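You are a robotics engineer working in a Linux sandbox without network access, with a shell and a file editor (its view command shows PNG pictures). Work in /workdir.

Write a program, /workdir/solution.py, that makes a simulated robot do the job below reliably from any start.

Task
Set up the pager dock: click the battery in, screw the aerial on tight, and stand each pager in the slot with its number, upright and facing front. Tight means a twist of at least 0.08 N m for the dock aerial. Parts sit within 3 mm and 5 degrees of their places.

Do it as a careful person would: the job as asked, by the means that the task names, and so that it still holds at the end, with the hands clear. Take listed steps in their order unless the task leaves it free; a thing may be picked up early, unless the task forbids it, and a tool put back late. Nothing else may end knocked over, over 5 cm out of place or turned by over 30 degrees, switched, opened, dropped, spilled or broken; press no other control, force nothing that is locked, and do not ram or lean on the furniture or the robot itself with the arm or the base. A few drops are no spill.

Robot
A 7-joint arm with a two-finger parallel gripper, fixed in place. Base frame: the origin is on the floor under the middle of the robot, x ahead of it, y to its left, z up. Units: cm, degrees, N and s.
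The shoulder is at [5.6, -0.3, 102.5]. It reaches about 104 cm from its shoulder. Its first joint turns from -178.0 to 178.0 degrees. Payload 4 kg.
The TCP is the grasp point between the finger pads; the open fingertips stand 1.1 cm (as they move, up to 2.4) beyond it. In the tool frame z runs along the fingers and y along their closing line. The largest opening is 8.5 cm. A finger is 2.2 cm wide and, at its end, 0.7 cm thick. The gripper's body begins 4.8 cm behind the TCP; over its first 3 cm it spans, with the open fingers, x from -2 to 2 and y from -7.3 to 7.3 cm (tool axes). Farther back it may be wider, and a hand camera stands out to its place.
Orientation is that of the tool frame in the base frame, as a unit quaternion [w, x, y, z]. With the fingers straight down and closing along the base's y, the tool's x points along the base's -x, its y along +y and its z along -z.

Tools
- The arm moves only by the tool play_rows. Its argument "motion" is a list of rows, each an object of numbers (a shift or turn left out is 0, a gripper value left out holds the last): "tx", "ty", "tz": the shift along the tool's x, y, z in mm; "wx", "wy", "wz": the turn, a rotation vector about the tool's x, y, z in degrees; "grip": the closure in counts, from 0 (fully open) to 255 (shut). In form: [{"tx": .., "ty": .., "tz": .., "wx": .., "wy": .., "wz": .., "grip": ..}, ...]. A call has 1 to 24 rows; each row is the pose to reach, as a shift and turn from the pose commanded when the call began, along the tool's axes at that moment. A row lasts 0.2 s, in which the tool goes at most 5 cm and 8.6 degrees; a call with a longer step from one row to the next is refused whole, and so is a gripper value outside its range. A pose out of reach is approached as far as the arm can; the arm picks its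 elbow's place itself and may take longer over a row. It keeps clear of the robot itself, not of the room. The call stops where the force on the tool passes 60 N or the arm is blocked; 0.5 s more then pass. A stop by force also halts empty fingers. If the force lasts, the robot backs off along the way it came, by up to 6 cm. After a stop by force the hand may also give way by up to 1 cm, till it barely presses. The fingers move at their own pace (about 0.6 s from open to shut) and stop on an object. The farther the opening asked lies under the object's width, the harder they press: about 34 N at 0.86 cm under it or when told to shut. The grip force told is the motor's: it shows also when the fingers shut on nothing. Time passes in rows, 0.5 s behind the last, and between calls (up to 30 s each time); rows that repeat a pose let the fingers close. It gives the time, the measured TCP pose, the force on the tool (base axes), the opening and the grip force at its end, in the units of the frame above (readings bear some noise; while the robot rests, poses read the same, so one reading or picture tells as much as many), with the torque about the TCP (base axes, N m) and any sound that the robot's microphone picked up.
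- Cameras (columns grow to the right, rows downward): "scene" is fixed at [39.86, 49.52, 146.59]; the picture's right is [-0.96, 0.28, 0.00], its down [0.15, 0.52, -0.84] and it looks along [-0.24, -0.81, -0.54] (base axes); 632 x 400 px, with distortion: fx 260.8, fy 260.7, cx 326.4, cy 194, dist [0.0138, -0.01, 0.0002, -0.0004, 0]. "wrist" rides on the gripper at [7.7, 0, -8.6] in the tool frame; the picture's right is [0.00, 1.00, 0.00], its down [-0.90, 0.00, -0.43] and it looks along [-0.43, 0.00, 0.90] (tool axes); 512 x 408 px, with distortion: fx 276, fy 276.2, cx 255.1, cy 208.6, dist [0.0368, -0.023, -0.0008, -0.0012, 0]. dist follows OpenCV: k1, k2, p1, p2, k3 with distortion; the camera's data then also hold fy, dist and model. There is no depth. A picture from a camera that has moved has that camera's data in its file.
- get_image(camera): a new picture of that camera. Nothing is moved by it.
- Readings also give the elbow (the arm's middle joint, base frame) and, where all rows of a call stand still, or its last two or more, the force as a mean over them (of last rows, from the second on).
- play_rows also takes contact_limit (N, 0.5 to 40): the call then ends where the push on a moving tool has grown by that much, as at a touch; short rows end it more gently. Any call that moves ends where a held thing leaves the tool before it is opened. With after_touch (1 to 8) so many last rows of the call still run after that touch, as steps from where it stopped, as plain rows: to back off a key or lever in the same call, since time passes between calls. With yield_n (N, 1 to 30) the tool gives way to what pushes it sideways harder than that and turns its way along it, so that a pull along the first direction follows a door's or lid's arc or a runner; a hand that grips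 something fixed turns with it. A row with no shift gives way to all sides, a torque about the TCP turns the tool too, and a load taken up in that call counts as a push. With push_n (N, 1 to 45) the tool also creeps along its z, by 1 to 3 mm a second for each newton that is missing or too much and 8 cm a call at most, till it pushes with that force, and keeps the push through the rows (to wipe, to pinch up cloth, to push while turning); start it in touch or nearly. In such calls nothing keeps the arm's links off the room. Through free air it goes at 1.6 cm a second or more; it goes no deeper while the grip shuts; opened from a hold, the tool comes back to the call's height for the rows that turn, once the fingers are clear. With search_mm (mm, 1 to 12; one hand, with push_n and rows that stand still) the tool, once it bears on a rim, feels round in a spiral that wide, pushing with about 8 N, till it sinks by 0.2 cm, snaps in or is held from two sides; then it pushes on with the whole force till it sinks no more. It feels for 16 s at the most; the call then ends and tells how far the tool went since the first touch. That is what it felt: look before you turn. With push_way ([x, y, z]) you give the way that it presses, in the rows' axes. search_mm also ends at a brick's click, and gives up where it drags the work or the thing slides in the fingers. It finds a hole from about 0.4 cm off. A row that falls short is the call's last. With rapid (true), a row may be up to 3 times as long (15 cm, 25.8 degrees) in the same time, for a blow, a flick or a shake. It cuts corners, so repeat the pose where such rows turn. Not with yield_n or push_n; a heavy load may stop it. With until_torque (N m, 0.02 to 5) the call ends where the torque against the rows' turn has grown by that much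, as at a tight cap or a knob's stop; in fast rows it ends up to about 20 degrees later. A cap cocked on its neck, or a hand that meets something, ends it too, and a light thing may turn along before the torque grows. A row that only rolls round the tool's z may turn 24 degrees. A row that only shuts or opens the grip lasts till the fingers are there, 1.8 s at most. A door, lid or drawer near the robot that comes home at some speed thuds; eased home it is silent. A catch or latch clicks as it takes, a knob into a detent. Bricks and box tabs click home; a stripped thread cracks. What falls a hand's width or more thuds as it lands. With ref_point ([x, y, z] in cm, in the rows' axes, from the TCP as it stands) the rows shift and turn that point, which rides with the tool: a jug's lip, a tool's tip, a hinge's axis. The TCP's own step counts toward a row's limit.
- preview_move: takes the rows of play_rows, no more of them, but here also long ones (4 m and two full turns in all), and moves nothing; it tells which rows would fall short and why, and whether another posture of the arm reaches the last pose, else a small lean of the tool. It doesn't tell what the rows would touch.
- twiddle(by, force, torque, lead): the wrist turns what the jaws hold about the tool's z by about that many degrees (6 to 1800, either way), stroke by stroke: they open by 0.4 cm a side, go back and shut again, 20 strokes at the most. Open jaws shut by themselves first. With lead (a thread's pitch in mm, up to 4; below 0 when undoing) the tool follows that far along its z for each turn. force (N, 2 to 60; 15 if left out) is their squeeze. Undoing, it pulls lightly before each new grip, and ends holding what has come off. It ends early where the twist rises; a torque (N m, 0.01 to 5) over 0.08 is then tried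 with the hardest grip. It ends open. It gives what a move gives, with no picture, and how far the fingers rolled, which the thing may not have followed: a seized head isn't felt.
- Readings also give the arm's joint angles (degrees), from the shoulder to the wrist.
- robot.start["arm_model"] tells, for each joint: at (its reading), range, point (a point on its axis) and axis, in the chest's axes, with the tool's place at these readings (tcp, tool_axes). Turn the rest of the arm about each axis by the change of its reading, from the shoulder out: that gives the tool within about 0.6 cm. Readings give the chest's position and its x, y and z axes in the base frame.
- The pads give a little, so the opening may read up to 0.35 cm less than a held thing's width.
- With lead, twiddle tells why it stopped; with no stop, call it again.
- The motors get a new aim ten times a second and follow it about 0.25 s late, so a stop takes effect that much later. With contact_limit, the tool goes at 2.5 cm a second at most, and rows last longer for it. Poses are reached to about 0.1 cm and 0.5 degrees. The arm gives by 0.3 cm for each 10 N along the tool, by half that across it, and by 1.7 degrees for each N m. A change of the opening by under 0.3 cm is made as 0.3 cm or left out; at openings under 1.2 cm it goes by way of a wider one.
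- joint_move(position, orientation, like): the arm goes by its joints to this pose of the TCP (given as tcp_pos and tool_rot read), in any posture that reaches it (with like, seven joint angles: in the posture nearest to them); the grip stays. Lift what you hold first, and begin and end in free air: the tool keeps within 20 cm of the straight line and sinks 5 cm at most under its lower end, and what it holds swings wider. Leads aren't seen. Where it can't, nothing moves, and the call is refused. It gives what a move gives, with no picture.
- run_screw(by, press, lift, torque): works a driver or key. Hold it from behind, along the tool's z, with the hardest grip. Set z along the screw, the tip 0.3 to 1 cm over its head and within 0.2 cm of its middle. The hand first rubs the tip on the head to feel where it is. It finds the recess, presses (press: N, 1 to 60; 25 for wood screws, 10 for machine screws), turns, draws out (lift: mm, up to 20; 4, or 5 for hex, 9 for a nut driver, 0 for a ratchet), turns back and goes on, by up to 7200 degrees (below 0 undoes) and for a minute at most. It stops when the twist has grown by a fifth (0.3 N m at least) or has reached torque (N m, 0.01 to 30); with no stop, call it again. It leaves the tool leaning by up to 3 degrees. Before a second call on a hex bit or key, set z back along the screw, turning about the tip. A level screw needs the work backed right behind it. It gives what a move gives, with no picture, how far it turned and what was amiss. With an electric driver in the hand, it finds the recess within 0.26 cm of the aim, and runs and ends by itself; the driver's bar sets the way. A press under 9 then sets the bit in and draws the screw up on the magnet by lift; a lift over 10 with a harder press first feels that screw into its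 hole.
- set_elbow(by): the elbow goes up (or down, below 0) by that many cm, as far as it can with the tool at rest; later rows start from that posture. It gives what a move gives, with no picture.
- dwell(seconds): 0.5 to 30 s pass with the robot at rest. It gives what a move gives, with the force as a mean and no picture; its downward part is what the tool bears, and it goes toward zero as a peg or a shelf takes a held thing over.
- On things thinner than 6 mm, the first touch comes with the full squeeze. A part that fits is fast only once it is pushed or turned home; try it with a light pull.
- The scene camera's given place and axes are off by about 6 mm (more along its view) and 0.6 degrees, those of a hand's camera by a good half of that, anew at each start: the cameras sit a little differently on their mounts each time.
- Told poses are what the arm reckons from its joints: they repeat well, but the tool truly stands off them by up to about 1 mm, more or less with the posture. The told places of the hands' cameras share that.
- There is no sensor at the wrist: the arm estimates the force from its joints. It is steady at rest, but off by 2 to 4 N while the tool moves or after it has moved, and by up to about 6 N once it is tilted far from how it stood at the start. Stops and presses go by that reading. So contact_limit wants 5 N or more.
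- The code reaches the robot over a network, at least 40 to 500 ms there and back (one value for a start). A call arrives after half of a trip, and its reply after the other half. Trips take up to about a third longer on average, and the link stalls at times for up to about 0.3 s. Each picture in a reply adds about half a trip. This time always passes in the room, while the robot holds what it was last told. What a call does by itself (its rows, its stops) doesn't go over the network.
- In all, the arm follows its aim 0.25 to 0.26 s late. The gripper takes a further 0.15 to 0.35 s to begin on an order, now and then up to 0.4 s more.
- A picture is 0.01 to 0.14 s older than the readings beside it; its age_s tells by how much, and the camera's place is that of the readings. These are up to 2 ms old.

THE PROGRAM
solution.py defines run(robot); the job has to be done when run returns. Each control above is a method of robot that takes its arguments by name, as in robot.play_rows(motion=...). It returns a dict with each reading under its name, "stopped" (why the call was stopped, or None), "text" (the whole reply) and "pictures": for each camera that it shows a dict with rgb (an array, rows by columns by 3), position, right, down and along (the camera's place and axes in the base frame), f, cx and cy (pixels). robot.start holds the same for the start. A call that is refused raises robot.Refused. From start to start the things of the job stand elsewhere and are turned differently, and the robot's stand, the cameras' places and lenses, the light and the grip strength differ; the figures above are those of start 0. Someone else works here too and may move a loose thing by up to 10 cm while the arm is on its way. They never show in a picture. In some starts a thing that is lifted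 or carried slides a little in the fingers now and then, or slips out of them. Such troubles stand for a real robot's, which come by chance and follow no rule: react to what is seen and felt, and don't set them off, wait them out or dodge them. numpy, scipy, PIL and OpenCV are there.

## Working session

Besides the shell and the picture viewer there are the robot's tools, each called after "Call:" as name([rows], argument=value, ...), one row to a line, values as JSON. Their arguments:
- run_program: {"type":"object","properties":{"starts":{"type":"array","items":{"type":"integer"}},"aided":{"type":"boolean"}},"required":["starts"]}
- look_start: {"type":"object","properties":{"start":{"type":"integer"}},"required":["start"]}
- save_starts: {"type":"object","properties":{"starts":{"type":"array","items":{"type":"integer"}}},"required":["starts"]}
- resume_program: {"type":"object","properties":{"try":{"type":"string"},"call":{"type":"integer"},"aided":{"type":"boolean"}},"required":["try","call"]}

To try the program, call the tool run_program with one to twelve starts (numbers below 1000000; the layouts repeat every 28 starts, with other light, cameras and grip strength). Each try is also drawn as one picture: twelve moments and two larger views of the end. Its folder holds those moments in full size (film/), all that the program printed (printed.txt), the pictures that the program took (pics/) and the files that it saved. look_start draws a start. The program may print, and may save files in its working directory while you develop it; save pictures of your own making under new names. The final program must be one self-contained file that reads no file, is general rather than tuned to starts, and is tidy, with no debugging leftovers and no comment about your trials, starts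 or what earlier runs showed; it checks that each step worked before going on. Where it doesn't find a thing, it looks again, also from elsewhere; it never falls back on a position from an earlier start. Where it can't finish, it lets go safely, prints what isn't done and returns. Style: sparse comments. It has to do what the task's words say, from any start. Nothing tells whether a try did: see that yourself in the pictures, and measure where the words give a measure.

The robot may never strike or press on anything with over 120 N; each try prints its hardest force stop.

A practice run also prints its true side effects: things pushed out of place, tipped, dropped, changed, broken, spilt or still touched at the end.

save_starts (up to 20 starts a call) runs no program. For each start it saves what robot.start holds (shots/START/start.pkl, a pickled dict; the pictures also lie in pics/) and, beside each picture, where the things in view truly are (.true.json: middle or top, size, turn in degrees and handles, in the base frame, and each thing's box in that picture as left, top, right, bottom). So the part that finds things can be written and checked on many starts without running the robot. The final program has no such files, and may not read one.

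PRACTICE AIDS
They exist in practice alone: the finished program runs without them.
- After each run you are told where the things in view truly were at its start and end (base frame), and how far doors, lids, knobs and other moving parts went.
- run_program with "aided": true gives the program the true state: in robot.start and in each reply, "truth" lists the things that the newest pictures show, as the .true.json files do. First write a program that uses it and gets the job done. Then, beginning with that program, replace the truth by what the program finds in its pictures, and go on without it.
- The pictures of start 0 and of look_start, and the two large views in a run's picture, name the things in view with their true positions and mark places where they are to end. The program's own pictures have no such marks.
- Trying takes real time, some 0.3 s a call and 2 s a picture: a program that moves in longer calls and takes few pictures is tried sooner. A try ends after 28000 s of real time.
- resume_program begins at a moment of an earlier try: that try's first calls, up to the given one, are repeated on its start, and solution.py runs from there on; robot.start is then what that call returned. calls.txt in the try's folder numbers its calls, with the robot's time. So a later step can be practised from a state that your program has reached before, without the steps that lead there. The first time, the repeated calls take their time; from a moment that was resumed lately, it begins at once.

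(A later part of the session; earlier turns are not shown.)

```bash
cd /workdir && cat src/a_geom.py src/b_arm.py src/f_robot.py
```

```text
"""Sets up the pager dock: battery, aerial, then the eight pagers. Units: cm, degrees, N."""
import contextlib
import copy
import functools
import itertools
from collections import namedtuple

import cv2
import numpy as np
from scipy import ndimage
from scipy.optimize import linear_sum_assignment
from scipy.spatial import cKDTree
from scipy.spatial.transform import Rotation

UP = np.array([0.0, 0.0, 1.0])


class Trouble(Exception):
    """A step didn't work."""


class Cramped(Trouble):
    """The fingers don't fit round a part where it lies."""


# ---------------------------------------------------------------- poses

def pose(R=np.eye(3), p=(0, 0, 0)):
    T = np.eye(4)
    T[:3, :3], T[:3, 3] = R, p
    return T


def shift(x=0.0, y=0.0, z=0.0):
    return pose(p=(x, y, z))


def turn(x=0.0, y=0.0, z=0.0):
    return pose(Rotation.from_rotvec([x, y, z], degrees=True).as_matrix())


def nudge(v):
    """The pose of a shift (cm) and a rotation vector (degrees), or the poses of rows of these."""
    v = np.asarray(v, float)
    T = np.zeros(v.shape[:-1] + (4, 4))
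    T[..., :3, :3] = Rotation.from_rotvec(v[..., 3:6].reshape(-1, 3), degrees=True).as_matrix().reshape(v.shape[:-1] + (3, 3))
    T[..., :3, 3], T[..., 3, 3] = v[..., :3], 1
    return T


def offset(A, B):
    """The shift and rotation vector that take A to B, in A's axes."""
    D = inv(A) @ B
    return np.r_[D[:3, 3], Rotation.from_matrix(D[:3, :3]).as_rotvec(degrees=True)]


def apart(A, B):
    v = offset(A, B)
    return np.linalg.norm(v[:3]), np.linalg.norm(v[3:])


def within(A, B, cm, degrees):
    return np.less(apart(A, B), (cm, degrees)).all()


def inv(T):
    return np.linalg.inv(T)


def apply(T, X):
    return np.asarray(X, float) @ np.swapaxes(T[..., :3, :3], -1, -2) + (T[:3, 3] if T.ndim == 2 else T[..., None, :3, 3])


def raised(T, h):
    return shift(z=h) @ T


def heading(v):
    return np.degrees(np.arctan2(v[1], v[0]))


def wrap(a):
    return (a + 180) % 360 - 180


def unit(v):
    return v / np.maximum(np.linalg.norm(v, axis=-1, keepdims=True), 1e-9)


def box(x, y, z):
    """A box from its three ranges, as its pose and half sizes."""
    r = np.array([x, y, z], float)
    return shift(*r.mean(1)), np.abs(r[:, 1] - r[:, 0]) / 2


def placed(T, boxes):
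    return [(T @ B, h) for B, h in boxes]


def skin(boxes, step):
    """Points on the faces of boxes."""
    out = []
    for B, h in boxes:
        g = np.stack(np.meshgrid(*[np.linspace(-a, a, int(np.ceil(2 * a / step)) + 1) for a in h]), -1).reshape(-1, 3)
        out.append(apply(B, g[(np.abs(g) > h - 1e-6).any(1)]))
    return np.concatenate(out)


def panels(boxes, step):
    """Rows of a point on the faces of boxes and its normal, whose length is the area that it stands for."""
    rows = []
    for (B, h), axis, side in itertools.product(boxes, range(3), (-1, 1)):
        counts = np.where(np.arange(3) == axis, 1, np.ceil(2 * h / step)).astype(int)
        X = np.stack(np.meshgrid(*[(np.arange(n) + 0.5) * 2 * a / n - a for a, n in zip(h, counts)]), -1).reshape(-1, 3)
        X[:, axis] = side * h[axis]
        rows.append(np.c_[apply(B, X), np.tile(side * B[:3, axis] * 4 * h.prod() / h[axis] / len(X), (len(X), 1))])
    return np.concatenate(rows)


def box_distance(X, boxes):
    d = np.full(X.shape[:-1], np.inf)
    for B, h in boxes:
        e = np.abs((X - B[:3, 3]) @ B[:3, :3]) - h
        d = np.minimum(d, np.sqrt((np.maximum(e, 0) ** 2).sum(-1)) + np.minimum(e.max(-1), 0))
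    return d


def hidden(eye, X, boxes):
    """Which points lie behind any of the boxes, seen from the eye."""
    out = np.zeros(len(X), bool)
    for B, h in boxes:
        o = (eye - B[:3, 3]) @ B[:3, :3]
        d = (X - eye) @ B[:3, :3]
        d = np.where(np.abs(d) < 1e-9, 1e-9, d)
        a, b = (-h - o) / d, (h - o) / d
        near, far = np.minimum(a, b).max(1), np.maximum(a, b).min(1)
        out |= (near < far) & (far > 0) & (near < 1)
    return out


# ---------------------------------------------------------------- the arm and its hand

FULL_OPEN = 8.5
LENS = (7.7, 0, -8.6)
HAND_DOWN = pose([[0, 1, 0], [1, 0, 0], [0, 0, -1]])  # fingers down, closing along x, camera towards +y
HAND_BODY = [box((-2, 2), (-4.3, 4.3), (-8, -4.8)), box((-3.8, 3.8), (-4.3, 4.3), (-16, -8)),
             box((3.8, 10.2), (-2.3, 2.3), (-12.6, -10)), box((6.4, 9.4), (-2.3, 2.3), (-10, -8.1)),
             box((-5.5, -3.8), (-2, 2), (-12.4, -8.3)), box((3.8, 8.2), (-4.8, 4.8), (-18, -14.5))]


def tip_reach(width):
    """How far the fingertips stand beyond the TCP."""
    return 1.1 + 0.93 * (np.sqrt(5.715 ** 2 - (width / 2 - 0.5) ** 2) - 4.31)


def finger_boxes(width):
    w, t = width / 2, tip_reach(width)
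    return [box((-1.1, 1.1), (s * w, s * (w + thick)), (t - a, t - b))
            for s in (-1, 1) for thick, a, b in ((0.75, 0.8, 0), (1.4, 4.2, 0.8))]


def knuckle_boxes(width):
    w, t = width / 2, tip_reach(width)
    return [b for s in (-1, 1) for b in (box((-2, 2), (s * max(w - 1, 0.85), s * (w + 3.1)), (-4.8, t - 4.2)),
                                         box((-1.7, 1.7), (s * 4.3, s * max(w + 3.1, 6.6)), (-9.5, -4.8)))]


class Kinematics:
    SWIVELS = np.array([0, 12, -12, 25, -25, 40, -40, 60, -60])

    def __init__(self, start):
        model, C = start["arm_model"], np.array(start["chest axes"]).T
        self.zero = np.array(model["at"])
        self.low, self.high = np.array(model["range"]).T
        self.points = np.array(model["point"]) @ C.T + start["chest position"]
        self.axes = unit(np.array(model["axis"]) @ C.T)
        self.tool = pose(Rotation.from_matrix(C @ np.array(model["tool_axes"]).T).as_matrix(),
                         C @ model["tcp"] + start["chest position"])
        self.shoulder = self.points[1]
        self.wrist = apply(inv(self.tool), self.points[5]) * UP

    def forward(self, q):
        """Tool poses, joint places and joint axes for rows of joint angles."""
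        q = np.atleast_2d(q)
        R, t = np.tile(np.eye(3), (len(q), 1, 1)), np.zeros((len(q), 3))
        P, A = np.empty((2, len(q), 7, 3))
        for i, a in enumerate(np.radians(q - self.zero).T):
            P[:, i], A[:, i] = R @ self.points[i] + t, R @ self.axes[i]
            K = np.cross(np.eye(3), self.axes[i])
            R = R @ (np.eye(3) + np.sin(a)[:, None, None] * K + (1 - np.cos(a))[:, None, None] * (K @ K))
            t = P[:, i] - R @ self.points[i]
        T = np.tile(np.eye(4), (len(q), 1, 1))
        T[:, :3, :3], T[:, :3, 3] = R, t
        return T @ self.tool, P, A

    def postures(self, T):
        """Elbow-up joint angles for each pose, and how awkward each is (inf: out of reach)."""
        T = np.repeat(np.reshape(T, (-1, 4, 4)), len(self.SWIVELS), 0)
        goal = T[:, :3, :3] @ self.wrist + T[:, :3, 3]
        q = np.zeros((len(T), 7))
        q[:, 0], q[:, 1], q[:, 3] = heading((goal - self.points[0]).T), 15, 90
        q[:, 2] = np.resize(self.SWIVELS, len(T))
        free = [0, 1, 3]
        for _ in range(10):
            T0, P, A = self.forward(q)
            miss = goal - P[:, 5]
            J = np.cross(A[:, free], P[:, 5:6] - P[:, free])
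            step = np.linalg.solve(J @ J.transpose(0, 2, 1) + 2 * np.eye(3), J @ miss[..., None])[..., 0]
            q[:, free] += np.clip(np.degrees(step), -25, 25)
            q[:, 3] = np.clip(q[:, 3], 5, 170)
        T0, P, A = self.forward(q)
        B = np.stack([np.cross(A[:, 5], A[:, 4]), A[:, 5], A[:, 4]], -1)
        M = B.transpose(0, 2, 1) @ T[:, :3, :3] @ T0[:, :3, :3].transpose(0, 2, 1) @ B
        q[:, 4:] = np.degrees([np.arctan2(M[:, 1, 2], M[:, 0, 2]), np.arccos(np.clip(M[:, 2, 2], -1, 1)),
                               np.arctan2(M[:, 2, 1], -M[:, 2, 0])]).T
        q = wrap(np.stack([q, q * [1, 1, 1, 1, 1, -1, 1] + [0, 0, 0, 0, 180, 0, 180]], 1))
        room = np.minimum(q - self.low, self.high - q)
        cost = (np.abs(q[..., 2]) / 60 + np.abs(q[..., 4]) / 150 + np.maximum(0, 1 - np.abs(q[..., 5]) / 22) * 2
                + (np.maximum(0, 1 - room / [20, 20, 20, 12, 30, 15, 25]) ** 2).sum(-1) * 3
                + np.maximum(0, 1 - q[..., 3] / 35) * 3)
        cost[(room.min(-1) < 3) | (np.linalg.norm(goal - P[:, 5], axis=1) > 0.2)[:, None]] = np.inf
        n = 2 * len(self.SWIVELS)
        return q.reshape(-1, n, 7), cost.reshape(-1, n)

    def near(self, T, q):
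        """The joint angles nearest to q that put the tool at T."""
        for _ in range(20):
            (now,), (P,), (A,) = self.forward(q)
            v = offset(now, T)
            miss = np.r_[now[:3, :3] @ v[:3], 20 * now[:3, :3] @ np.radians(v[3:])]
            J = np.c_[np.cross(A, now[:3, 3] - P), 20 * A].T
            q = q + np.clip(np.degrees(J.T @ np.linalg.solve(J @ J.T + np.eye(6), miss)), -10, 10)
        return q

    def links(self, q):
        """Tool poses, and points along the middle of the arm's links."""
        T, P, _ = self.forward(q)
        flange = T[:, :3, 3] - 17 * T[:, :3, 2]
        spans = ((P[:, 1], P[:, 3], 8), (P[:, 3], P[:, 5], 8), (P[:, 5], flange, 5))
        return T, np.concatenate([np.linspace(a, b, n, axis=1) for a, b, n in spans], 1)


# ---------------------------------------------------------------- the robot's controls

def between(A, B, s):
    v = offset(A, B)
    return A @ nudge(v * s)


def route_poses(route, step, swing):
    """Poses along straight legs, at most step (cm) and swing (degrees) apart, without the first."""
    out = []
    for A, B in zip(route, route[1:]):
        d, a = apart(A, B)
        n = max(1, int(np.ceil(max(d / step, a / swing) - 1e-6)))
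        out += [between(A, B, (k + 1) / n) for k in range(n)]
    return out


def counts(width):
    return int(round(np.clip(255 * (1 - width / FULL_OPEN), 0, 255)))


class Arm:
    def __init__(self, robot):
        self.robot, self.kin, self.mount = robot, Kinematics(robot.start), np.eye(4)
        self.note(robot.start)
        self.lens = inv(self.T) @ View(robot.start["pictures"]["wrist"]).told

    def note(self, reply, goal=None, touching=False):
        """Takes in a reply; tells whether the goal was reached. The aim is the pose that rows count from."""
        w, x, y, z = reply["tool_rot"]
        self.T = pose(Rotation.from_quat([x, y, z, w]).as_matrix(), reply["tcp_pos"])
        self.q, self.width, self.reply = np.array(reply["joint angles"]), reply["width"], reply
        self.aim = self.T
        if goal is None or "now the measured one" in reply["text"]:
            return False
        sag = self.T[2, 3] - goal[2, 3]
        if within(self.T, raised(goal, sag), 0.4 if touching else 0.2, 1.8):
            self.aim = raised(goal, sag * (abs(sag) > 0.1))
        return not reply["stopped"] and within(self.T, goal, 0.5, 2)

    def heard(self, sound):
        return any(line.startswith("heard") and sound in line for line in self.reply["text"].splitlines())

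    def look(self):
        view = View(self.robot.get_image(camera="wrist")["pictures"]["wrist"], self.mount)
        self.T = view.tool = view.told @ inv(self.lens)
        hand = finger_boxes(self.width) + knuckle_boxes(self.width) + HAND_BODY[:1]
        view.blockers = placed(self.T, [(B, h + 0.2) for B, h in hand])
        return view

    def rows(self, poses):
        keys = ("tx", "ty", "tz", "wx", "wy", "wz")
        return [dict(zip(keys, (offset(self.aim, P) * [10, 10, 10, 1, 1, 1]).tolist())) for P in poses]

    def reaches(self, route):
        poses = route_poses([self.aim, *route], 100, 100)
        return not self.robot.preview_move(motion=self.rows(poses)).get("would fall short")

    def glide(self, *route, step=2.0, swing=6.0, **options):
        """Goes along straight legs; tells whether the last pose was reached."""
        poses = route_poses([self.aim, *route], step, swing)
        for _ in range(4 + len(poses) // 24):
            piece, width = poses[:24], self.width
            if self.note(self.robot.play_rows(motion=self.rows(piece), **options), piece[-1], bool(options)):
                poses = poses[24:]
            elif "held" in (self.reply["stopped"] or "") and abs(self.width - width) < 0.3:
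                poses = poses[np.argmin([np.dot(apart(self.T, P), (1 / step, 1 / swing)) for P in piece]):]
            else:
                break
            if not poses:
                return True
        return False

    def steer(self, *route, width=None):
        """Rows round something fixed, which may hold the tool off its aim."""
        poses = route_poses([self.aim, *route], 2, 8) or [self.aim]
        rows = self.rows(poses) if width is None else [{"grip": counts(width)}]
        self.note(self.robot.play_rows(motion=rows))
        if self.reply["stopped"] or not within(self.T, poses[-1], 1.0, 4):
            raise Trouble("the hand can't follow its way")
        self.aim = poses[-1]

    def settle(self, T):
        for _ in range(2):
            if not within(self.aim, T, 0.03, 0.3):
                self.glide(T, step=0.5)

    def rise(self, h):
        return self.glide(raised(self.aim, h), step=1)

    def lower(self, T, force=7, step=0.2):
        return self.glide(T, step=step, contact_limit=force)

    def grip(self, width):
        self.note(self.robot.play_rows(motion=[{"grip": counts(width)}]), self.aim, True)

    def press(self, force, seconds, **options):
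        """Pushes straight down."""
        down = (-self.aim[2, :3]).tolist()
        self.note(self.robot.play_rows(motion=[{}] * int(5 * seconds), push_n=force, push_way=down, **options), self.aim, True)

    def swing_to(self, T, like):
        x, y, z, w = Rotation.from_matrix(T[:3, :3]).as_quat()
        try:
            return self.note(self.robot.joint_move(position=T[:3, 3].tolist(), orientation=[w, x, y, z], like=like.tolist()), T)
        except self.robot.Refused:
            return False
```

```bash
cd /workdir && cat src/c_view.py src/d_parts.py
```

```text
# ---------------------------------------------------------------- pictures and edge fitting

GREY, RED, BLUE, YELLOW = range(4)
CHANNELS = np.array([[0.3, 0.5, 0.2], [1, -1, 0], [-1, 0, 1], [0.5, 0.5, -1]], np.float32)


class View:
    """A picture with its camera's pose, and the boxes (the hand) that stand in its way."""

    def __init__(self, picture, mount=np.eye(4), blockers=(), tool=None):
        self.rgb = np.asarray(picture["rgb"])[..., :3]
        self.told = pose(np.array([picture["right"], picture["down"], picture["along"]]).T, picture["position"])
        self.cam, self.blockers, self.tool = self.told @ mount, list(blockers), tool
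        self.K = np.array([[picture["f"], 0, picture["cx"]], [0, picture.get("fy", picture["f"]), picture["cy"]], [0, 0, 1]])
        self.dist = np.array(picture.get("dist", np.zeros(5)), float)
        level = np.percentile(self.rgb[::4, ::4, 1], 75) + 5
        self.colour = cv2.GaussianBlur(self.rgb.astype(np.float32) / np.float32(level), (0, 0), 0.6)
        self.layers, self.pagers = self.colour @ CHANNELS.T, None

    @property
    def eye(self):
        return self.cam[:3, 3]

    def unblocked(self):
        twin = copy.copy(self)
        twin.blockers = []
        return twin

    def project(self, X, cam=None):
        cam = self.cam if cam is None else cam
        Y = (X - cam[:3, 3]) @ cam[:3, :3]
        x, y = np.clip(np.moveaxis(Y[..., :2] / np.maximum(Y[..., 2:], 1e-3), -1, 0), -1.6, 1.6)
        k1, k2, p1, p2, k3 = self.dist
        r = np.minimum(x * x + y * y, 2.2)
        g = 1 + r * (k1 + r * (k2 + r * k3))
        uv = np.stack([x * g + 2 * p1 * x * y + p2 * (r + 2 * x * x), y * g + p1 * (r + 2 * y * y) + 2 * p2 * x * y], -1)
        return np.where(Y[..., 2:] > 1, uv * np.diag(self.K)[:2] + self.K[:2, 2], -999.0)

    def rays(self, uv):
        xy = cv2.undistortPoints(np.reshape(uv, (-1, 1, 2)).astype(float), self.K, self.dist)[:, 0]
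        return unit(np.c_[xy, np.ones(len(xy))] @ self.cam[:3, :3].T)

    def on_level(self, uv, z):
        d = self.rays(uv)
        return self.eye + d * (z - self.eye[2]) / np.minimum(d[:, 2:], -1e-3)

    def inside(self, uv, margin=2):
        return ((uv >= margin) & (uv <= np.array(self.rgb.shape[1::-1]) - 1 - margin)).all(-1)

    def sees(self, X, others=()):
        return self.inside(self.project(X)) & ~hidden(self.eye, X, self.blockers + list(others))

    def sample(self, image, uv):
        uv = uv.astype(np.float32)
        return cv2.remap(image, uv[..., 0], uv[..., 1], cv2.INTER_LINEAR, borderMode=cv2.BORDER_REPLICATE)

    def patch(self, T, xs, ys, image=None):
        """The picture laid flat on the x-y plane of T."""
        X = np.stack([*np.meshgrid(xs, ys), np.zeros((len(ys), len(xs)))], -1)
        return self.sample(self.layers if image is None else image, self.project(apply(T, X)))


def outline(corners, channel, sign, step=0.3, inset=0.2):
    """Edge samples round a polygon; the channel is higher (sign 1) or lower (sign -1) within."""
    corners, rows = np.array(corners, float), []
    for a, b in zip(corners, np.roll(corners, -1, 0)):
        t, length = unit(b - a), np.linalg.norm(b - a)
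        inward = corners.mean(0) - a
        inward = sign * unit(inward - t * (inward @ t))
        for s in np.linspace(inset, length - inset, max(2, int(length / step))):
            rows.append(np.r_[a + s * t, t, inward, channel])
    return np.array(rows)


def rectangle(x, y, z):
    return [(x[0], y[0], z), (x[1], y[0], z), (x[1], y[1], z), (x[0], y[1], z)]


def ring(radius, z, n, phase=0.0):
    a = np.radians(phase + np.arange(n) * 360 / n)
    return np.c_[radius * np.cos(a), radius * np.sin(a), np.full(n, z)]


class Shape:
    """Printed edges (marks), and edges (rims) that show only where the solids stand out from what is behind.

    The marks of a silhouette show only against a light ground.
    """

    def __init__(self, marks=None, rims=None, solids=(), sign=-1, silhouette=False):
        self.marks, self.rims = [np.zeros((0, 10)) if e is None else e for e in (marks, rims)]
        self.edges, self.solids, self.sign, self.silhouette = np.r_[self.marks, self.rims], list(solids), sign, silhouette

    def visible(self, view, T, others):
        """The indices of the edge samples to be seen, with their pixels and normals towards the high side."""
        E = self.edges
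        X = apply(T, E[:, :3])
        uv = view.project(X)
        along = unit(view.project(X + 0.05 * E[:, 3:6] @ T[:3, :3].T) - uv)
        normal = along[:, ::-1] * [1, -1]
        side = ((view.project(X + 0.05 * E[:, 6:9] @ T[:3, :3].T) - uv) * normal).sum(1)
        solids, dark = placed(T, self.solids), view.blockers + list(others)
        depth = 2.0 if self.silhouette else 1 - 0.12 / np.linalg.norm(X - view.eye, axis=1, keepdims=True)
        keep = view.inside(uv, 4) & ~hidden(view.eye, view.eye + depth * (X - view.eye), solids + dark)
        rim = np.flatnonzero(keep & (np.arange(len(E)) >= len(self.marks)))
        if len(rim):
            beside = uv[rim] + np.array([0.4, 2, -0.4, -2])[:, None, None] * normal[rim]
            alike = solids + (dark if self.sign < 0 else [])
            solid = hidden(view.eye, view.eye + 500 * view.rays(beside), alike).reshape(2, 2, -1).sum(1)
            side[rim] = self.sign * np.fix((solid[0] - solid[1]) / 2)
        index = np.flatnonzero(keep & (side != 0))
        return index, uv[index], normal[index] * np.sign(side[index])[:, None]


def match_edges(view, shape, T, reach, others=()):
    """For each edge sample in view: its index, the pixel of the picture's edge, its normal and its strength."""
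    index, uv, normal = shape.visible(view, T, others)
    if not len(index):
        return index, uv, normal, np.zeros(0)
    s = np.arange(-reach - 1.5, reach + 1.6, 0.5)
    rows = np.arange(len(index))
    line = uv[:, None] + s[:, None] * normal[:, None]
    profile = sum(view.sample(view.layers, line + k * (normal[:, ::-1] * [1, -1])[:, None]) for k in (-1, 0, 1)) / 3
    profile = profile[rows, :, shape.edges[index, 9].astype(int)]
    slope, s = profile[:, 4:] - profile[:, :-4], s[2:-2]
    peak = (slope[:, 1:-1] >= slope[:, :-2]) & (slope[:, 1:-1] > slope[:, 2:])
    merit = np.sqrt(np.maximum(slope[:, 1:-1], 0)) * peak * (1 - 0.5 * (s[1:-1] / reach) ** 2)
    k = merit.argmax(1) + 1
    a, b, c = slope[rows, k - 1], slope[rows, k], slope[rows, k + 1]
    at = s[k] + 0.5 * np.clip(0.5 * (c - a) / np.maximum(2 * b - a - c, 1e-6), -1, 1)
    return index, uv + at[:, None] * normal, normal, np.where(merit.max(1) > 0, b, 0)


def fit(jobs, slack, reaches, bloom=0.0):
    """Fits parameters so that shapes meet the pictures' edges.

    A job is (view, shape, other solids, function from the parameters to the shape's and the camera's pose).
    Bloom is how far (pixels) blur may shift a shape's edges towards their dark side.
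    Gives the parameters and the share of the edge samples that then agree.
    """
    shapes = list({id(job[1]): job[1] for job in jobs}.values()) if bloom else []
    n, share = len(slack), 0.0
    v, slack = np.zeros(n), np.r_[slack, [bloom] * len(shapes)]
    for reach in reaches:
        found, grain = [], []
        for view, shape, others, poses in jobs:
            T, cam = poses(v)
            index, uv, normal, strength = match_edges(view, shape, view.cam @ inv(cam) @ T, reach, others)
            found.append((view, poses, shape.edges[index, :3], uv, normal, np.clip(strength / 0.05 - 0.5, 0, 1)))
            grain.append(np.maximum(1, 22 / np.linalg.norm(apply(T, found[-1][2]) - cam[:3, 3], axis=1)))
        trust, grain = np.concatenate([f[-1] for f in found]), np.concatenate(grain)
        if trust.sum() < 8:
            return v, 0.0

        def misses(v):
            return np.concatenate([((view.project(apply(poses(v)[0], X), poses(v)[1]) - uv) * normal).sum(1)
                                   for view, poses, X, uv, normal, _ in found])

        r = misses(v)
        J = np.stack([(misses(v + e) - r) / 0.01 for e in 0.01 * np.eye(n)]
                     + [np.repeat([job[1] is s for job in jobs], [len(f[-1]) for f in found]) for s in shapes], 1)
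        step, prior = np.zeros(len(slack)), np.r_[v, np.zeros(len(shapes))] / slack ** 2
        for scale in np.geomspace(reach, max(reach / 5, 0.45), 6):
            w = trust / (1 + ((r + J @ step) / np.maximum(scale, 0.45 * grain)) ** 2) ** 2
            step = np.linalg.solve(J.T @ (J * w[:, None]) + np.diag(slack ** -2), -J.T @ (w * r) - prior)
        v = v + step[:n]
        share = float(np.mean((np.abs(r + J @ step) < grain) * trust))
    return v, share


# ---------------------------------------------------------------- the parts' shapes

PLATE_TOP, SLEEVE_TOP, BAY_TOP, STUD_TOP = 2.2, 4.4, 2.9, 3.4
THREAD = (2.95, 2.55)  # the height of the aerial's foot where the thread takes, and when it is home
PITCH, TIGHT = 0.1, 0.08  # cm, N m
SLOTS = {n + 1: (3.6 if n >= 4 else -3.6, -7.78 + 3.4 * (n % 4)) for n in range(8)}
BAY, STUD = (-3.0, 7.54), (5.5, 7.73)
DOCK_BOXES = [box((-9, 9), (-10, 10), (0, PLATE_TOP)), box((-6.2, -1), (-8.85, 3.5), (0, SLEEVE_TOP)),
              box((1, 6.2), (-8.85, 3.5), (0, SLEEVE_TOP)), box((-6.1, 0.1), (5.4, 9.7), (0, BAY_TOP)),
              box((5.1, 5.9), (7.3, 8.1), (0, STUD_TOP))]
PAGER_BOXES = [box((-2.25, 2.25), (-4.6, 4.6), (-0.75, 0.75))]  # y towards the top end, z out of the face
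BATTERY_BOXES = [box((-2.75, 2.75), (-1.75, 1.75), (-1.1, 1.1))]  # x along the lettering
AERIAL_BOXES = [box((-1.05, 1.05), (-1.05, 1.05), (0, 2)), box((-0.5, 0.5), (-0.5, 0.5), (2, 7))]
AERIAL_LYING = shift(z=1.09) @ turn(x=-97)  # on its side, the tip towards +y
LABEL = np.array(rectangle((-1.65, 1.65), (-0.27, 3.08), 0.75))
RED_BAR = np.array(rectangle((-1.83, 1.83), (3.48, 4.16), 0.75))
GRAZING = 0.22  # seen flatter than this, a pager's face mirrors what lies behind it
CAP = np.array([(-2.2, 2.2), (4.36, 4.55), (-0.68, 0.68)])
DIGITS = """
....:++... ..::+++:.. ..:+++:... ...:++++.. .:++++++.. ...:+++:.. .:++++++:. ..::+++...
...:##+... ..+####+:. .:+####+.. ...+###+.. .:#####+.. ..+####+.. .:######:. ..+####+..
..:###+... .:##++##:. .:##++##.. ...+###+.. .:##+:::.. .:+#++##:. .:+++###:. .:##++##:.
..:+##+... .:##::##+. .:#+::##:. ..:####+.. .:##:::... .:##::++:. ....:+#+.. .:##::##:.
....+#+... .:#+::##:. ..::.+##:. ..:#++#+.. .:##+++:.. .:##:.::.. ....:##+.. .:##::##:.
....+#+... .:::::##:. ....+##+.. ..+#:+#+.. .:#####+.. .:##+++:.. ....+##:.. .:+####+..
....+#+... ....:+#+:. ....+##+.. ..+#:+#+.. .:++:+##:. .:#####+:. ...:+#+... ..+####+..
....+#+... ....:##:.. ....:+#+:. .:#+:+#+.. ..::.:##:. .:##++##:. ...:##:... .:##++##:.
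....+#+... ...:##+... .:::.:##:. .:#+.+#+.. .:::.:##:. .:##::##:. ...+##:... .:##::##:.
....+#+... ..:+#+.... .+#+::##:. .+##+###:. .:#+::##:. .:##::##+. ...+#+.... .:##::##:.
....+#+:.. ..+##:.... .:#+::##:. .+######+. .:##::##:. .:##::##:. ..:##+.... .:##::##:.
....+#+... .:###+++:. .:##++#+:. .::::+##:. .:##+##+:. .:+##+##:. ..:##:.... .:######:.
....+#+... .:######:. .:+####:.. .....+#+.. ..+####:.. ..+####+.. ..+##:.... ..+####+..
....:++... .:::++++:. ..::+::... .....:+:.. ...::::... ...::::... ..:+:..... ...:++:...
"""


def standardised(a):
    a = np.ravel(a) - np.mean(a)
    return a / (np.linalg.norm(a) + 1e-6)


DIGIT_INK = np.array([standardised([".:+#".index(c) for row in DIGITS.split()[n::8] for c in row]) for n in range(8)])


def rim(corners, channel=GREY, step=0.5):
    return outline(corners, channel, 0, step, inset=0.3)


def dock_shape():
    rims, solids = [], []
    for (x, y), a, b, wall, top in ([(c, 2.58, 1.06, 0.27, SLEEVE_TOP) for c in SLOTS.values()]
                                    + [(BAY, 3.12, 2.12, 0.31, BAY_TOP)]):
        z = (PLATE_TOP, top)
        for s in (-1, 1):
            solids += [box((x + s * a, x + s * (a - wall)), (y - b, y + b), z),
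                       box((x - a, x + a), (y + s * b, y + s * (b - wall)), z)]
        rims += [rim(rectangle((x - a + w, x + a - w), (y - b + w, y + b - w), h)) for w in (0, wall) for h in z]
    return Shape(outline(ring(0.77, 2.45, 6, 30) + [*STUD, 0], YELLOW, 1), np.concatenate(rims), solids)


def block_rims(half, channel, step):
    x, y, z = half
    sides = [[(-x, s, -z), (x, s, -z), (x, s, z), (-x, s, z)] for s in (-y, y)]
    rims = np.concatenate([rim(c, channel, step) for c in sides + [rectangle((-x, x), (-y, y), s) for s in (-z, z)]])
    return np.unique(np.round(rims[:, :3], 3), axis=0, return_index=True)[1], rims


def block_shape(boxes, channel, sign, rounding, marks=None):
    index, rims = block_rims(boxes[0][1] - rounding, channel, 0.3)
    return Shape(marks, rims[index], [(boxes[0][0], boxes[0][1] - rounding)], sign)


def finger_shape():
    rows = []
    for s in (-1, 1):
        y = s * (FULL_OPEN / 2 + 0.043)
        rows += [(-1.1, y, z, 0, 0, 1, -1, 0, 0, GREY) for z in np.linspace(-2.4, 0.5, 20)]
        rows += [(x, y, 1.16, 1, 0, 0, 0, 0, 1, GREY) for x in np.linspace(-0.5, 0.5, 10)]
        rows += [(0.865, y + s * k, 1.16, 0, 1, 0, 0, 0, 1, GREY) for k in np.linspace(0.2, 0.55, 6)]
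    return Shape(np.array(rows))


def aerial_shape(view, T):
    """The aerial's outline as this view sees it."""
    eye = apply(inv(T), view.eye)
    facing, rows = heading(eye), []

    def add(r, z, angle, limb):
        out = np.array([np.cos(np.radians(angle)), np.sin(np.radians(angle)), 0])
        rows.append(np.r_[r * out + z * UP, UP if limb else np.cross(UP, out), out, GREY])

    for r, z in [(1.08, z) for z in np.arange(0.2, 1.5, 0.2)] + [(0.635 - 0.027 * z, z) for z in np.arange(2.3, 6.7, 0.2)]:
        for s in (-1, 1):
            add(r, z, facing + s * np.degrees(np.arccos(min(r / np.hypot(*eye[:2]), 1))), True)
    for z, a in itertools.product((0, 2), np.linspace(-72, 72, 13)):
        add(1.07 - 0.03 * z, z, facing + a + 180 * ((eye[2] > z) == (z > 0)), False)
    sight = unit(eye - 6.6 * UP)
    across = unit(np.cross(UP, sight))
    for a in np.radians(np.linspace(20, 160, 7)):
        out = np.cos(a) * across + np.sin(a) * np.cross(sight, across)
        rows.append(np.r_[6.6 * UP + 0.47 * out, np.cross(sight, out), out, GREY])
    E = np.array(rows)
    beyond = eye + 3 * (E[:, :3] - eye)
    on_base = E[:, 2] < 2.01
    covered = np.where(on_base, hidden(eye, beyond, [(AERIAL_BOXES[1][0], AERIAL_BOXES[1][1] + [0.2, 0.2, -0.1])]),
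                       hidden(eye, beyond, [(AERIAL_BOXES[0][0], AERIAL_BOXES[0][1] + 0.15)]))
    return Shape(E[~covered], silhouette=True)


def pager_shape(view, T):
    """The pager's print where it is in good view, else the outlines of its red cap and its body."""
    eye, rows = apply(inv(T), view.eye), []
    if unit(eye)[2] > 0.35:
        return PAGER_FACE
    for axis, side in ((0, 0), (0, 1), (1, 1), (2, 0), (2, 1)):
        if (eye[axis] - CAP[axis, side]) * (2 * side - 1) > 0.3:
            face = np.roll(rectangle(CAP[axis - 2], CAP[axis - 1], CAP[axis, side]), axis + 1, 1)
            rows.append(outline(face, RED, 1, 0.25, 0.15))
    rows = np.concatenate(rows + [PAGER_FACE.marks[:None if unit(eye)[2] > GRAZING else 0]])
    _, index, count = np.unique(np.round(rows[:, :3], 2), axis=0, return_index=True, return_counts=True)
    return Shape(rows[index[count == 1]], PAGER_BLOCK.rims, PAGER_BLOCK.solids)


def coat(boxes, paint, step, margin):
    """Panels of a paint on boxes, and a halo round them that counts against it. Rows: point, normal, paint."""
    body, halo = panels(boxes, step), panels([(B, h + margin) for B, h in boxes], 1.2 * step)
    rows = np.r_[body * np.repeat([1, 1.5], 3), halo * np.repeat([1, -0.5], 3)]
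    return np.c_[rows, np.repeat([1, -1], [len(body), len(halo)]), np.full(len(rows), paint)]


def pager_coat():
    cap, bar = panels([box(*CAP)], 0.8), panels([box((-1.83, 1.83), (3.48, 4.16), (0.7, 0.75))], 0.8)
    red = np.r_[cap[cap[:, 4] > 0], bar[bar[:, 5] > 0]] * np.repeat([1, 2.5], 3)
    return np.r_[coat(PAGER_BOXES, GREY, 1.0, 0.7), np.c_[red, np.tile([1, RED], (len(red), 1))]]


DOCK = dock_shape()
FINGERS = finger_shape()
BATTERY = block_shape(BATTERY_BOXES, BLUE, 1, 0.05)
PAGER_FACE = Shape(np.concatenate(
    [outline(LABEL, GREY, 1, 0.2), outline(RED_BAR, RED, 1, 0.25)]
    + [outline(rectangle((s * 0.5, s * 0.93), (-4.4, -3.8), 0.75), YELLOW, 1, 0.15, 0.13) for s in (-1, 1)]),
    solids=PAGER_BOXES)
PAGER_BLOCK = block_shape(PAGER_BOXES, GREY, -1, 0.05)
PAGER_COAT = pager_coat()
BATTERY_COAT = coat(BATTERY_BOXES, BLUE, 0.9, 0.6)
AERIAL_COAT = coat([(B, h * [0.85, 0.85, 1]) for B, h in AERIAL_BOXES], GREY, 0.7, 0.4)
```

```bash
cd /workdir && cat src/g_world.py
```

```text
# ---------------------------------------------------------------- what is known of the table

Grasp = namedtuple("Grasp", "G width cost final")  # G: the tool's pose in the part's frame
Move = namedtuple("Move", "grasp to final")
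SPARES = (1.5, 1.1, 0.7)  # how much wider than a part the fingers open
HOVER = 7.0
AMPLE = 3.0
UNSEEN_HEIGHT = 25


def pinches(frame, width, level, spots, leans, cost=0.0, final=False):
    """Grasps that close along the frame's x and come from its +z side, the fingertips down to the level."""
    grasps = []
    for (k, y), lean, flip in itertools.product(enumerate(spots), leans, (0, 180)):
        corner = 1.1 * np.sin(np.radians(lean))
        tips = frame @ shift(0, y - corner, level + abs(corner)) @ turn(x=-lean) @ HAND_DOWN @ turn(z=flip)
        grasps.append(Grasp(tips @ shift(z=-tip_reach(width)), width, cost + 0.3 * k + abs(lean) / 40, final))
    return grasps


class Part:
    """A thing to be put in. Its seats are poses on the dock; it meets their rim when it is `lead` above them."""

    def __init__(self, name, boxes, shape, coat, grasps, rests, seats, lead):
        self.name, self.boxes, self.shape, self.coat, self.grasps = name, boxes, shape, coat, grasps
        self.rests, self.seats, self.lead = rests, seats, lead
        self.points = skin(boxes, 0.75)
        self.T, self.sure, self.seated, self.done, self.failed, self.drags = None, False, False, False, [], 0
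        self.number, self.orient = None, lambda views, T: T  # orient: chooses among poses of the same outline


def pager(number):
    over, slot = turn(y=180), shift(*SLOTS[number], PLATE_TOP + 4.6) @ turn(x=90)
    grasps = pinches(np.eye(4), 4.5, -0.5, (1.5, 3.0, 0.2), (25, 30, 35, 40, 45, 55), final=True)
    grasps += pinches(np.eye(4), 4.5, -0.5, (0, 2.5, -2.5, 3.8, -3.8), (0, 15, -15, -30, -45))
    grasps += pinches(over, 4.5, -0.5, (1.5, 3.0), (30, 40, 50, 60), 0.5, final=True)
    grasps += pinches(over, 4.5, -0.5, (0, 2.5, -2.5, 3.8, -3.8), (0, 20, -20, -40))
    grasps += pinches(turn(x=-90), 4.5, 2.4, (0,), (0, 20, -20), 1.0, final=True)
    grasps += pinches(turn(x=90), 4.5, 2.4, (0,), (0, 25, -25), 1.0)
    grasps += [g for s in (90, -90) for g in pinches(turn(y=s), 1.5, -0.3, (2.0,), (0, 30, 45, 60), 1.0)]
    grasps = [g._replace(cost=g.cost + g.final * (abs(unit(apply(g.G, LENS))[2]) < GRAZING)) for g in grasps]
    rests = [shift(z=0.75), shift(z=0.75) @ over, shift(z=2.25) @ turn(y=90), shift(z=2.25) @ turn(y=-90), shift(z=4.6) @ turn(x=90)]
    part = Part(f"pager {number}", PAGER_BOXES, pager_shape, PAGER_COAT, grasps, rests, [slot], SLEEVE_TOP - PLATE_TOP)
    part.number = number
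    return part


def battery():
    grasps = []
    for yaw, width in ((0, 5.5), (90, 3.5)):
        grasps += pinches(turn(z=yaw), width, -0.15, (0,), (0, 12, -12, 22, -22, 32, -32), final=True)
        for side in (0, 180):
            grasps += pinches(turn(x=side) @ turn(z=yaw), width, -0.8, (0,), (0, 30, -30, 45, -45, 60, -60), 0.2)
    rests = [shift(z=1.1), shift(z=1.75) @ turn(x=90), shift(z=1.75) @ turn(x=-90), shift(z=1.1) @ turn(x=180)]
    part = Part("battery", BATTERY_BOXES, BATTERY, BATTERY_COAT, grasps, rests, [shift(*BAY, PLATE_TOP + 1.1)], BAY_TOP - PLATE_TOP)
    part.orient = by_lettering
    return part


def aerial():
    spins = [turn(z=a) for a in range(0, 360, 30)]
    grasps = [g for R in spins[:6] for g in pinches(R, 2.2, 0.35, (0,), (0, 15, -15, 30, -30, 45, -45), final=True)]
    grasps += pinches(turn(x=90), 2.2, -0.62, (1.1,), (0, -20, -40))
    grasps += pinches(turn(x=90), 2.2, -0.62, (1.8,), (12, 20, 28, 35, 45, 55))
    seats = [shift(*STUD, THREAD[0]) @ R for R in spins]
    part = Part("aerial", AERIAL_BOXES, aerial_shape, AERIAL_COAT, grasps, [np.eye(4), AERIAL_LYING], seats, STUD_TOP - THREAD[0])
    part.orient = lambda views, T: T @ turn(z=heading(T[2]) + 90)
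    return part


@functools.lru_cache(None)
def hand_points(width):
    """Points on the hand and the wrist, and the margin that each is to keep."""
    wrist = [box((-4.5, 4.5), (-4.5, 4.5), (-36, -16))]
    groups = ((finger_boxes(width), 0.6, 0.1), (knuckle_boxes(width), 1.1, 0.25), (HAND_BODY, 1.3, 0.5), (wrist, 2.3, 0.8))
    points = [skin(boxes, step) for boxes, step, _ in groups]
    points[-1][:, :2] = 4.6 * unit(points[-1][:, :2])
    margins = np.repeat([g[2] for g in groups], [len(p) for p in points])
    points = np.concatenate(points)
    outer = box_distance(points, [b for g in groups for b in g[0]]) > -0.05
    return points[outer], margins[outer]


class World:
    def __init__(self, unknown_below):
        self.unknown_below, self.table, self.dock, self.clutter, self.ground = unknown_below, None, None, None, None
        self.battery, self.aerial = battery(), aerial()
        self.pagers = {n: pager(n) for n in SLOTS}
        self.parts = [self.battery, self.aerial, *self.pagers.values()]

    def solids(self, *skip):
        groups = [placed(p.T, p.boxes) for p in self.parts if p.T is not None and p not in skip]
        return groups + ([placed(self.dock, DOCK_BOXES)] if self.dock is not None else [])

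    def boxes(self, *skip):
        return [b for group in self.solids(*skip) for b in group]

    def things(self, *skip):
        return [b for group in self.solids(*skip)[:-1] for b in group]

    def dark(self, *skip):
        """The boxes of all that stands out from the table and from the dock's plate."""
        return self.things(*skip) + placed(self.dock, DOCK_BOXES[1:-1])

    def map_room(self, views, points):
        """Points above the table count as solid down to it; so does all that is far from its bare top, save in front."""
        size, things = (140, 140, 48), self.boxes()
        self.corner = np.r_[self.dock[:2, 3] - 70, self.table]
        X = self.corner + np.moveaxis(np.indices((*size[:2], 1)), 0, -1)[:, :, 0]
        taken = box_distance(X, things) < 1.5
        seen, bare = bare_top(views, X, ~taken & (box_distance(X, placed(self.dock, DOCK_BOXES)) < 8))
        patches = ndimage.label(ndimage.binary_opening(bare | taken, np.ones((3, 3))))[0]
        top = patches == patches[70, 70]
        self.ground = ndimage.distance_transform_edt(top) - ndimage.distance_transform_edt(~top)
        span = cv2.fillConvexPoly(np.zeros(top.shape, np.uint8), cv2.convexHull(cv2.findNonZero(np.uint8(top))), 1)
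        known = seen & (ndimage.distance_transform_edt(~ndimage.binary_fill_holes(top)) < np.where(span, 2.5, 4.5)) | taken
        height = np.where(known | (apply(inv(self.dock), X)[..., 1] < -10), 0, UNSEEN_HEIGHT)
        points = points[box_distance(points, things) > 1.2]
        if len(points):
            points = points[cKDTree(points).query_ball_point(points, 1.0, return_length=True) >= 12]
        cells = np.round(points - self.corner).astype(int)
        cells = cells[((cells >= 0) & (cells < size)).all(1)]
        np.maximum.at(height, (cells[:, 0], cells[:, 1]), cells[:, 2] + 1)
        self.clutter = ndimage.distance_transform_edt(np.arange(size[2]) >= height[..., None]).astype(np.float32)
        self.unknown_below = -np.inf

    def footing(self, X):
        """How far within the table's bare top points lie, seen from above."""
        cells = (X - self.corner).reshape(-1, 3)[:, :2].T
        return ndimage.map_coordinates(self.ground, cells, order=1, mode="nearest").reshape(X.shape[:-1])

    def may_lie(self, X, view):
        steep = unit(view.eye - X)[2] > 0.65
        return steep and (self.ground is None or self.footing(X) > -2.5 and self.distance(X + UP, *self.parts) > 0)

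    def distance(self, X, *skip):
        """From points to the nearest thing on the table."""
        flat = X.reshape(-1, 3)
        d = np.minimum(flat[:, 2] - self.unknown_below, 3 * AMPLE)
        if self.clutter is not None:
            d = np.minimum(d, ndimage.map_coordinates(self.clutter, (flat - self.corner).T, order=1, mode="nearest") - 1.2)
        for boxes in self.solids(*skip):
            reach = np.linalg.norm(boxes[0][1]) + 2 * AMPLE + 2
            near = np.flatnonzero(((flat - boxes[0][0][:3, 3]) ** 2).sum(1) < reach ** 2)
            d[near] = np.minimum(d[near], box_distance(flat[near], boxes))
        return d.reshape(X.shape[:-1])

    def room(self, poses, width, *skip, load=None):
        """The clearance that the hand, with its load of points, has to spare at each pose."""
        points, margins = hand_points(round(width, 1))
        if load is not None:
            points, margins = np.r_[points, load], np.r_[margins, np.zeros(len(load))]
        X = apply(np.reshape(poses, (-1, 4, 4)), points)
        spare = self.distance(X, *skip) - margins
        if self.table is not None:
            above = X[..., 2] - self.table - margins
            spare = np.minimum(spare, np.where((margins > 0.2) | (above < 0), above, AMPLE))
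        return spare.min(1)


class Planner:
    """Chooses grasps, and resting places on the way where one grasp won't do."""

    def __init__(self, world, kin):
        self.world, self.kin = world, kin

    def strain(self, poses):
        """How awkward each pose is for the arm (inf: out of reach, or a link meets something)."""
        q, cost = self.kin.postures(poses)
        best = cost.argmin(1)
        rows = np.arange(len(best))
        links = self.kin.links(q[rows, best])[1]
        return np.where(self.world.distance(links[:, 4:16]).min(1) > 6, cost[rows, best], np.inf)

    def passage(self, starts, ends):
        """The cost, beyond their own strain, of going from each of the poses to its end."""
        (p, a), (q, b) = self.kin.postures(starts), self.kin.postures(ends)
        a, b = [np.minimum(c, 99) - np.minimum(c, 99).min(1, keepdims=True) for c in (a, b)]
        p, q = p[:, :, None], q[:, None]
        way = (np.abs(p - q).max(-1) / 140) ** 2 + 3 * (p[..., 5] * q[..., 5] < 0)
        return np.minimum((a[:, :, None] + b[:, None] + way).min((1, 2)), 4)

    def rate(self, part, T, grasps):
        """The cost of coming down on, or leaving, the part at T with each grasp."""
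        poses = np.array([T @ g.G for g in grasps]).reshape(-1, 4, 4)
        cost = np.where(poses[:, 2, 2] < -0.25, 0.0, np.inf)
        live = np.flatnonzero(np.isfinite(cost))
        if len(live):
            cost[live] = np.maximum(self.strain(poses[live]), self.strain(raised(poses[live], HOVER)))
        for width in {g.width for g in grasps}:
            for spare, h in ((SPARES[-1], 0), (0, 0), (SPARES[-1], 2), (SPARES[-1], 4.5), (SPARES[-1], HOVER)):
                live = [i for i, g in enumerate(grasps) if g.width == width and cost[i] < 6]
                if live:
                    room = self.world.room(raised(poses[live], h), width + spare, part)
                    cost[live] += np.where(room > 0.8 * (h == HOVER), np.maximum(0, 1 - room / (0.8 + 1.7 * (h == HOVER))) * 0.7, np.inf)
        for F in part.failed:
            cost += 1.5 * ((np.linalg.norm((poses - F)[:, :3, 3], axis=1) < 4) & (np.linalg.norm((poses - F)[:, :3, :3], axis=(1, 2)) < 0.45))
        return np.where(cost < 6, cost, np.inf)

    def opening(self, part, T, width):
        """The widest opening for which there is room on the way down to the tool pose T."""
        poses = [raised(T, h) for h in (0, 2, 4.5, HOVER)]
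        return next((width + s for s in SPARES if self.world.room(poses, width + s, part).min() > 0.1), width + SPARES[-1])

    def spots(self, part, rest):
        """Free places where the part can rest on the table, the handiest first."""
        world = self.world
        grid = itertools.product(range(-30, 31, 3), range(-24, 19, 3), [0], [0], [0], range(0, 360, 30))
        poses = world.dock @ nudge(list(grid)) @ rest
        poses = poses[world.footing(apply(poses, skin(part.boxes, 2.3))).min(1) > 1.5]
        room = world.distance(apply(poses, skin(part.boxes, 2.3)), part).min(1)
        poses, room = poses[room > 1.5], room[room > 1.5]
        effort = np.array([np.dot(apart(part.T, S), (0.03, 0.004)) for S in poses]) + np.maximum(0, 1 - room / 4)
        return [(effort[i], poses[i]) for i in np.argsort(effort)]

    def stopovers(self, part, ahead, wanted, thorough=False):
        """The cost from holding the part with each wanted grasp to its seat, with one more stop on the table, and that stop."""
        grasps, bias = part.grasps, np.array([g.cost for g in part.grasps])
        costs, stops = np.full(len(grasps), np.inf), [None] * len(grasps)
        for k, rest in enumerate(part.rests):
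            upper = [(rest @ g.G)[2, 2] < -0.35 and apply(rest @ g.G, hand_points(g.width)[0])[:, 2].min() > 0 for g in grasps]
            first = np.array([j for j in wanted if upper[j]][:30], int)
            then = [j for j in np.argsort(ahead + bias) if upper[j] and np.isfinite(ahead[j])][:14]
            spots, hits = self.spots(part, rest) if len(first) and then else [], 0
            for effort, S in spots[:60] + spots[60::max(1, len(spots) // 150) | 1]:
                onward = (self.rate(part, S, [grasps[j] for j in then]) + (ahead + bias)[then]).min()
                if np.isfinite(onward):
                    cost = self.rate(part, S, [grasps[j] for j in first]) + onward + effort + 1 + 2 * (k > 0)
                    for j, c in zip(first, cost):
                        costs[j], stops[j] = min((costs[j], stops[j]), (c, S), key=lambda f: f[0])
                    hits += np.isfinite(cost).any()
                if hits >= 25:
                    break
            if hits >= 25 and not thorough:
                break
        return costs, stops

    def next_move(self, part, regrasps=0):
        """The grasp to take now, and the part's next pose: in its seat, or on the table. None if it is hemmed in."""
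        grasps, bias = part.grasps, np.array([g.cost for g in part.grasps])
        here = self.rate(part, part.T, grasps) + bias
        finals = [i for i, g in enumerate(grasps) if g.final]
        seats = [self.world.dock @ S for S in part.seats]
        there = np.full((len(seats), len(grasps)), np.inf)
        there[:, finals] = [self.rate(part, S, [grasps[i] for i in finals]) for S in seats]
        if not np.isfinite(there).any():
            raise Cramped(f"no room for the hand at the place for the {part.name}")
        if not np.isfinite(here).any():
            return None
        K, I = np.unravel_index(np.argsort((here + there).ravel())[:120], there.shape)
        held = np.array([g.G for g in grasps])
        costs = (here + there)[K, I] + self.passage(part.T @ held[I], np.array(seats)[K] @ held[I])
        k, i, direct, ahead = K[costs.argmin()], I[costs.argmin()], costs.min(), there.min(0)
        for _ in range(3 * (direct > 6)):
            costs, stops = self.stopovers(part, ahead, np.argsort(here)[:np.isfinite(here).sum()])
            for j in np.flatnonzero(np.isfinite(costs)):
                costs[j] += self.passage(part.T @ held[j], stops[j] @ held[j])[0]
            j = (here + costs).argmin()
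            if here[j] + costs[j] < direct + 3 - 2 * regrasps:
                return Move(grasps[j], stops[j], False)
            if np.isfinite(direct):
                break
            ahead = np.minimum(ahead, self.stopovers(part, ahead, [j for j in np.argsort(bias) if np.isinf(ahead[j])], True)[0])
        return Move(grasps[i], part.seats[k], True) if np.isfinite(direct) else None

    def drag(self, part):
        """Tool poses between which the shut fingertips, bearing on a hemmed-in part, draw it clear."""
        world, X = self.world, apply(part.T, part.points)
        middle = X.mean(0)
        top = np.r_[middle[:2], X[np.linalg.norm((X - middle)[:, :2], axis=1) < 1, 2].max()]
        tools = np.array([shift(*top) @ turn(z=a) @ turn(x=lean) @ HAND_DOWN @ shift(z=-tip_reach(0) - lean / 50)
                          for lean in (0, 20) for a in range(0, 360, 30)])
        least, ways = min(world.distance(X, part).min(), 0.2) - 0.15, []
        for angle, length in itertools.product(range(0, 360, 20), (2.5, 4, 6)):
            way = length * turn(z=angle)[:3, 0]
            room = world.distance(X + np.linspace(0, 1, 9)[:, None, None] * way, part).min(1)
            if room.min() > least and world.footing(X + way).min() > min(world.footing(X).min(), 2):
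                ways.append((length / 6 - min(room[-1], 2), shift(*way)))
        for _, D in sorted(ways, key=lambda f: f[0])[:12 * (part.drags < 5)]:
            cost = sum(np.where(world.room(T, 0, part) > 0, self.strain(T), np.inf) for T in (raised(tools, HOVER), tools, D @ tools))
            if np.isfinite(cost).any() and np.isfinite(self.rate(part, D @ part.T, part.grasps)).any():
                return tools[cost.argmin()], D @ tools[cost.argmin()]
        raise Cramped(f"no room for the hand at the {part.name}")

    def stroke(self, part):
        """Tool poses, 15 degrees apart, for one clockwise stroke on the aerial."""
        grasps, best = pinches(np.eye(4), 2.2, 0.4, (0,), (0, 10, 20, 30, 40)), (np.inf, None)
        spins = [self.world.dock @ part.seats[0] @ turn(z=-a) for a in range(0, 360, 15)]
        costs = np.array([self.rate(part, S, grasps) for S in spins]) + [g.cost for g in grasps]
        for (steps, extra), k in itertools.product(((6, 0), (4, 1), (2, 3)), range(len(spins))):
            run = (k + np.arange(steps + 1)) % len(spins)
            cost = costs[run].max(0) + extra
            best = min(best, (cost.min(), [spins[j] @ grasps[cost.argmin()].G for j in run]), key=lambda f: f[0])
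        if best[1] is None:
            raise Trouble("no room to turn the aerial")
        return best[1]
```

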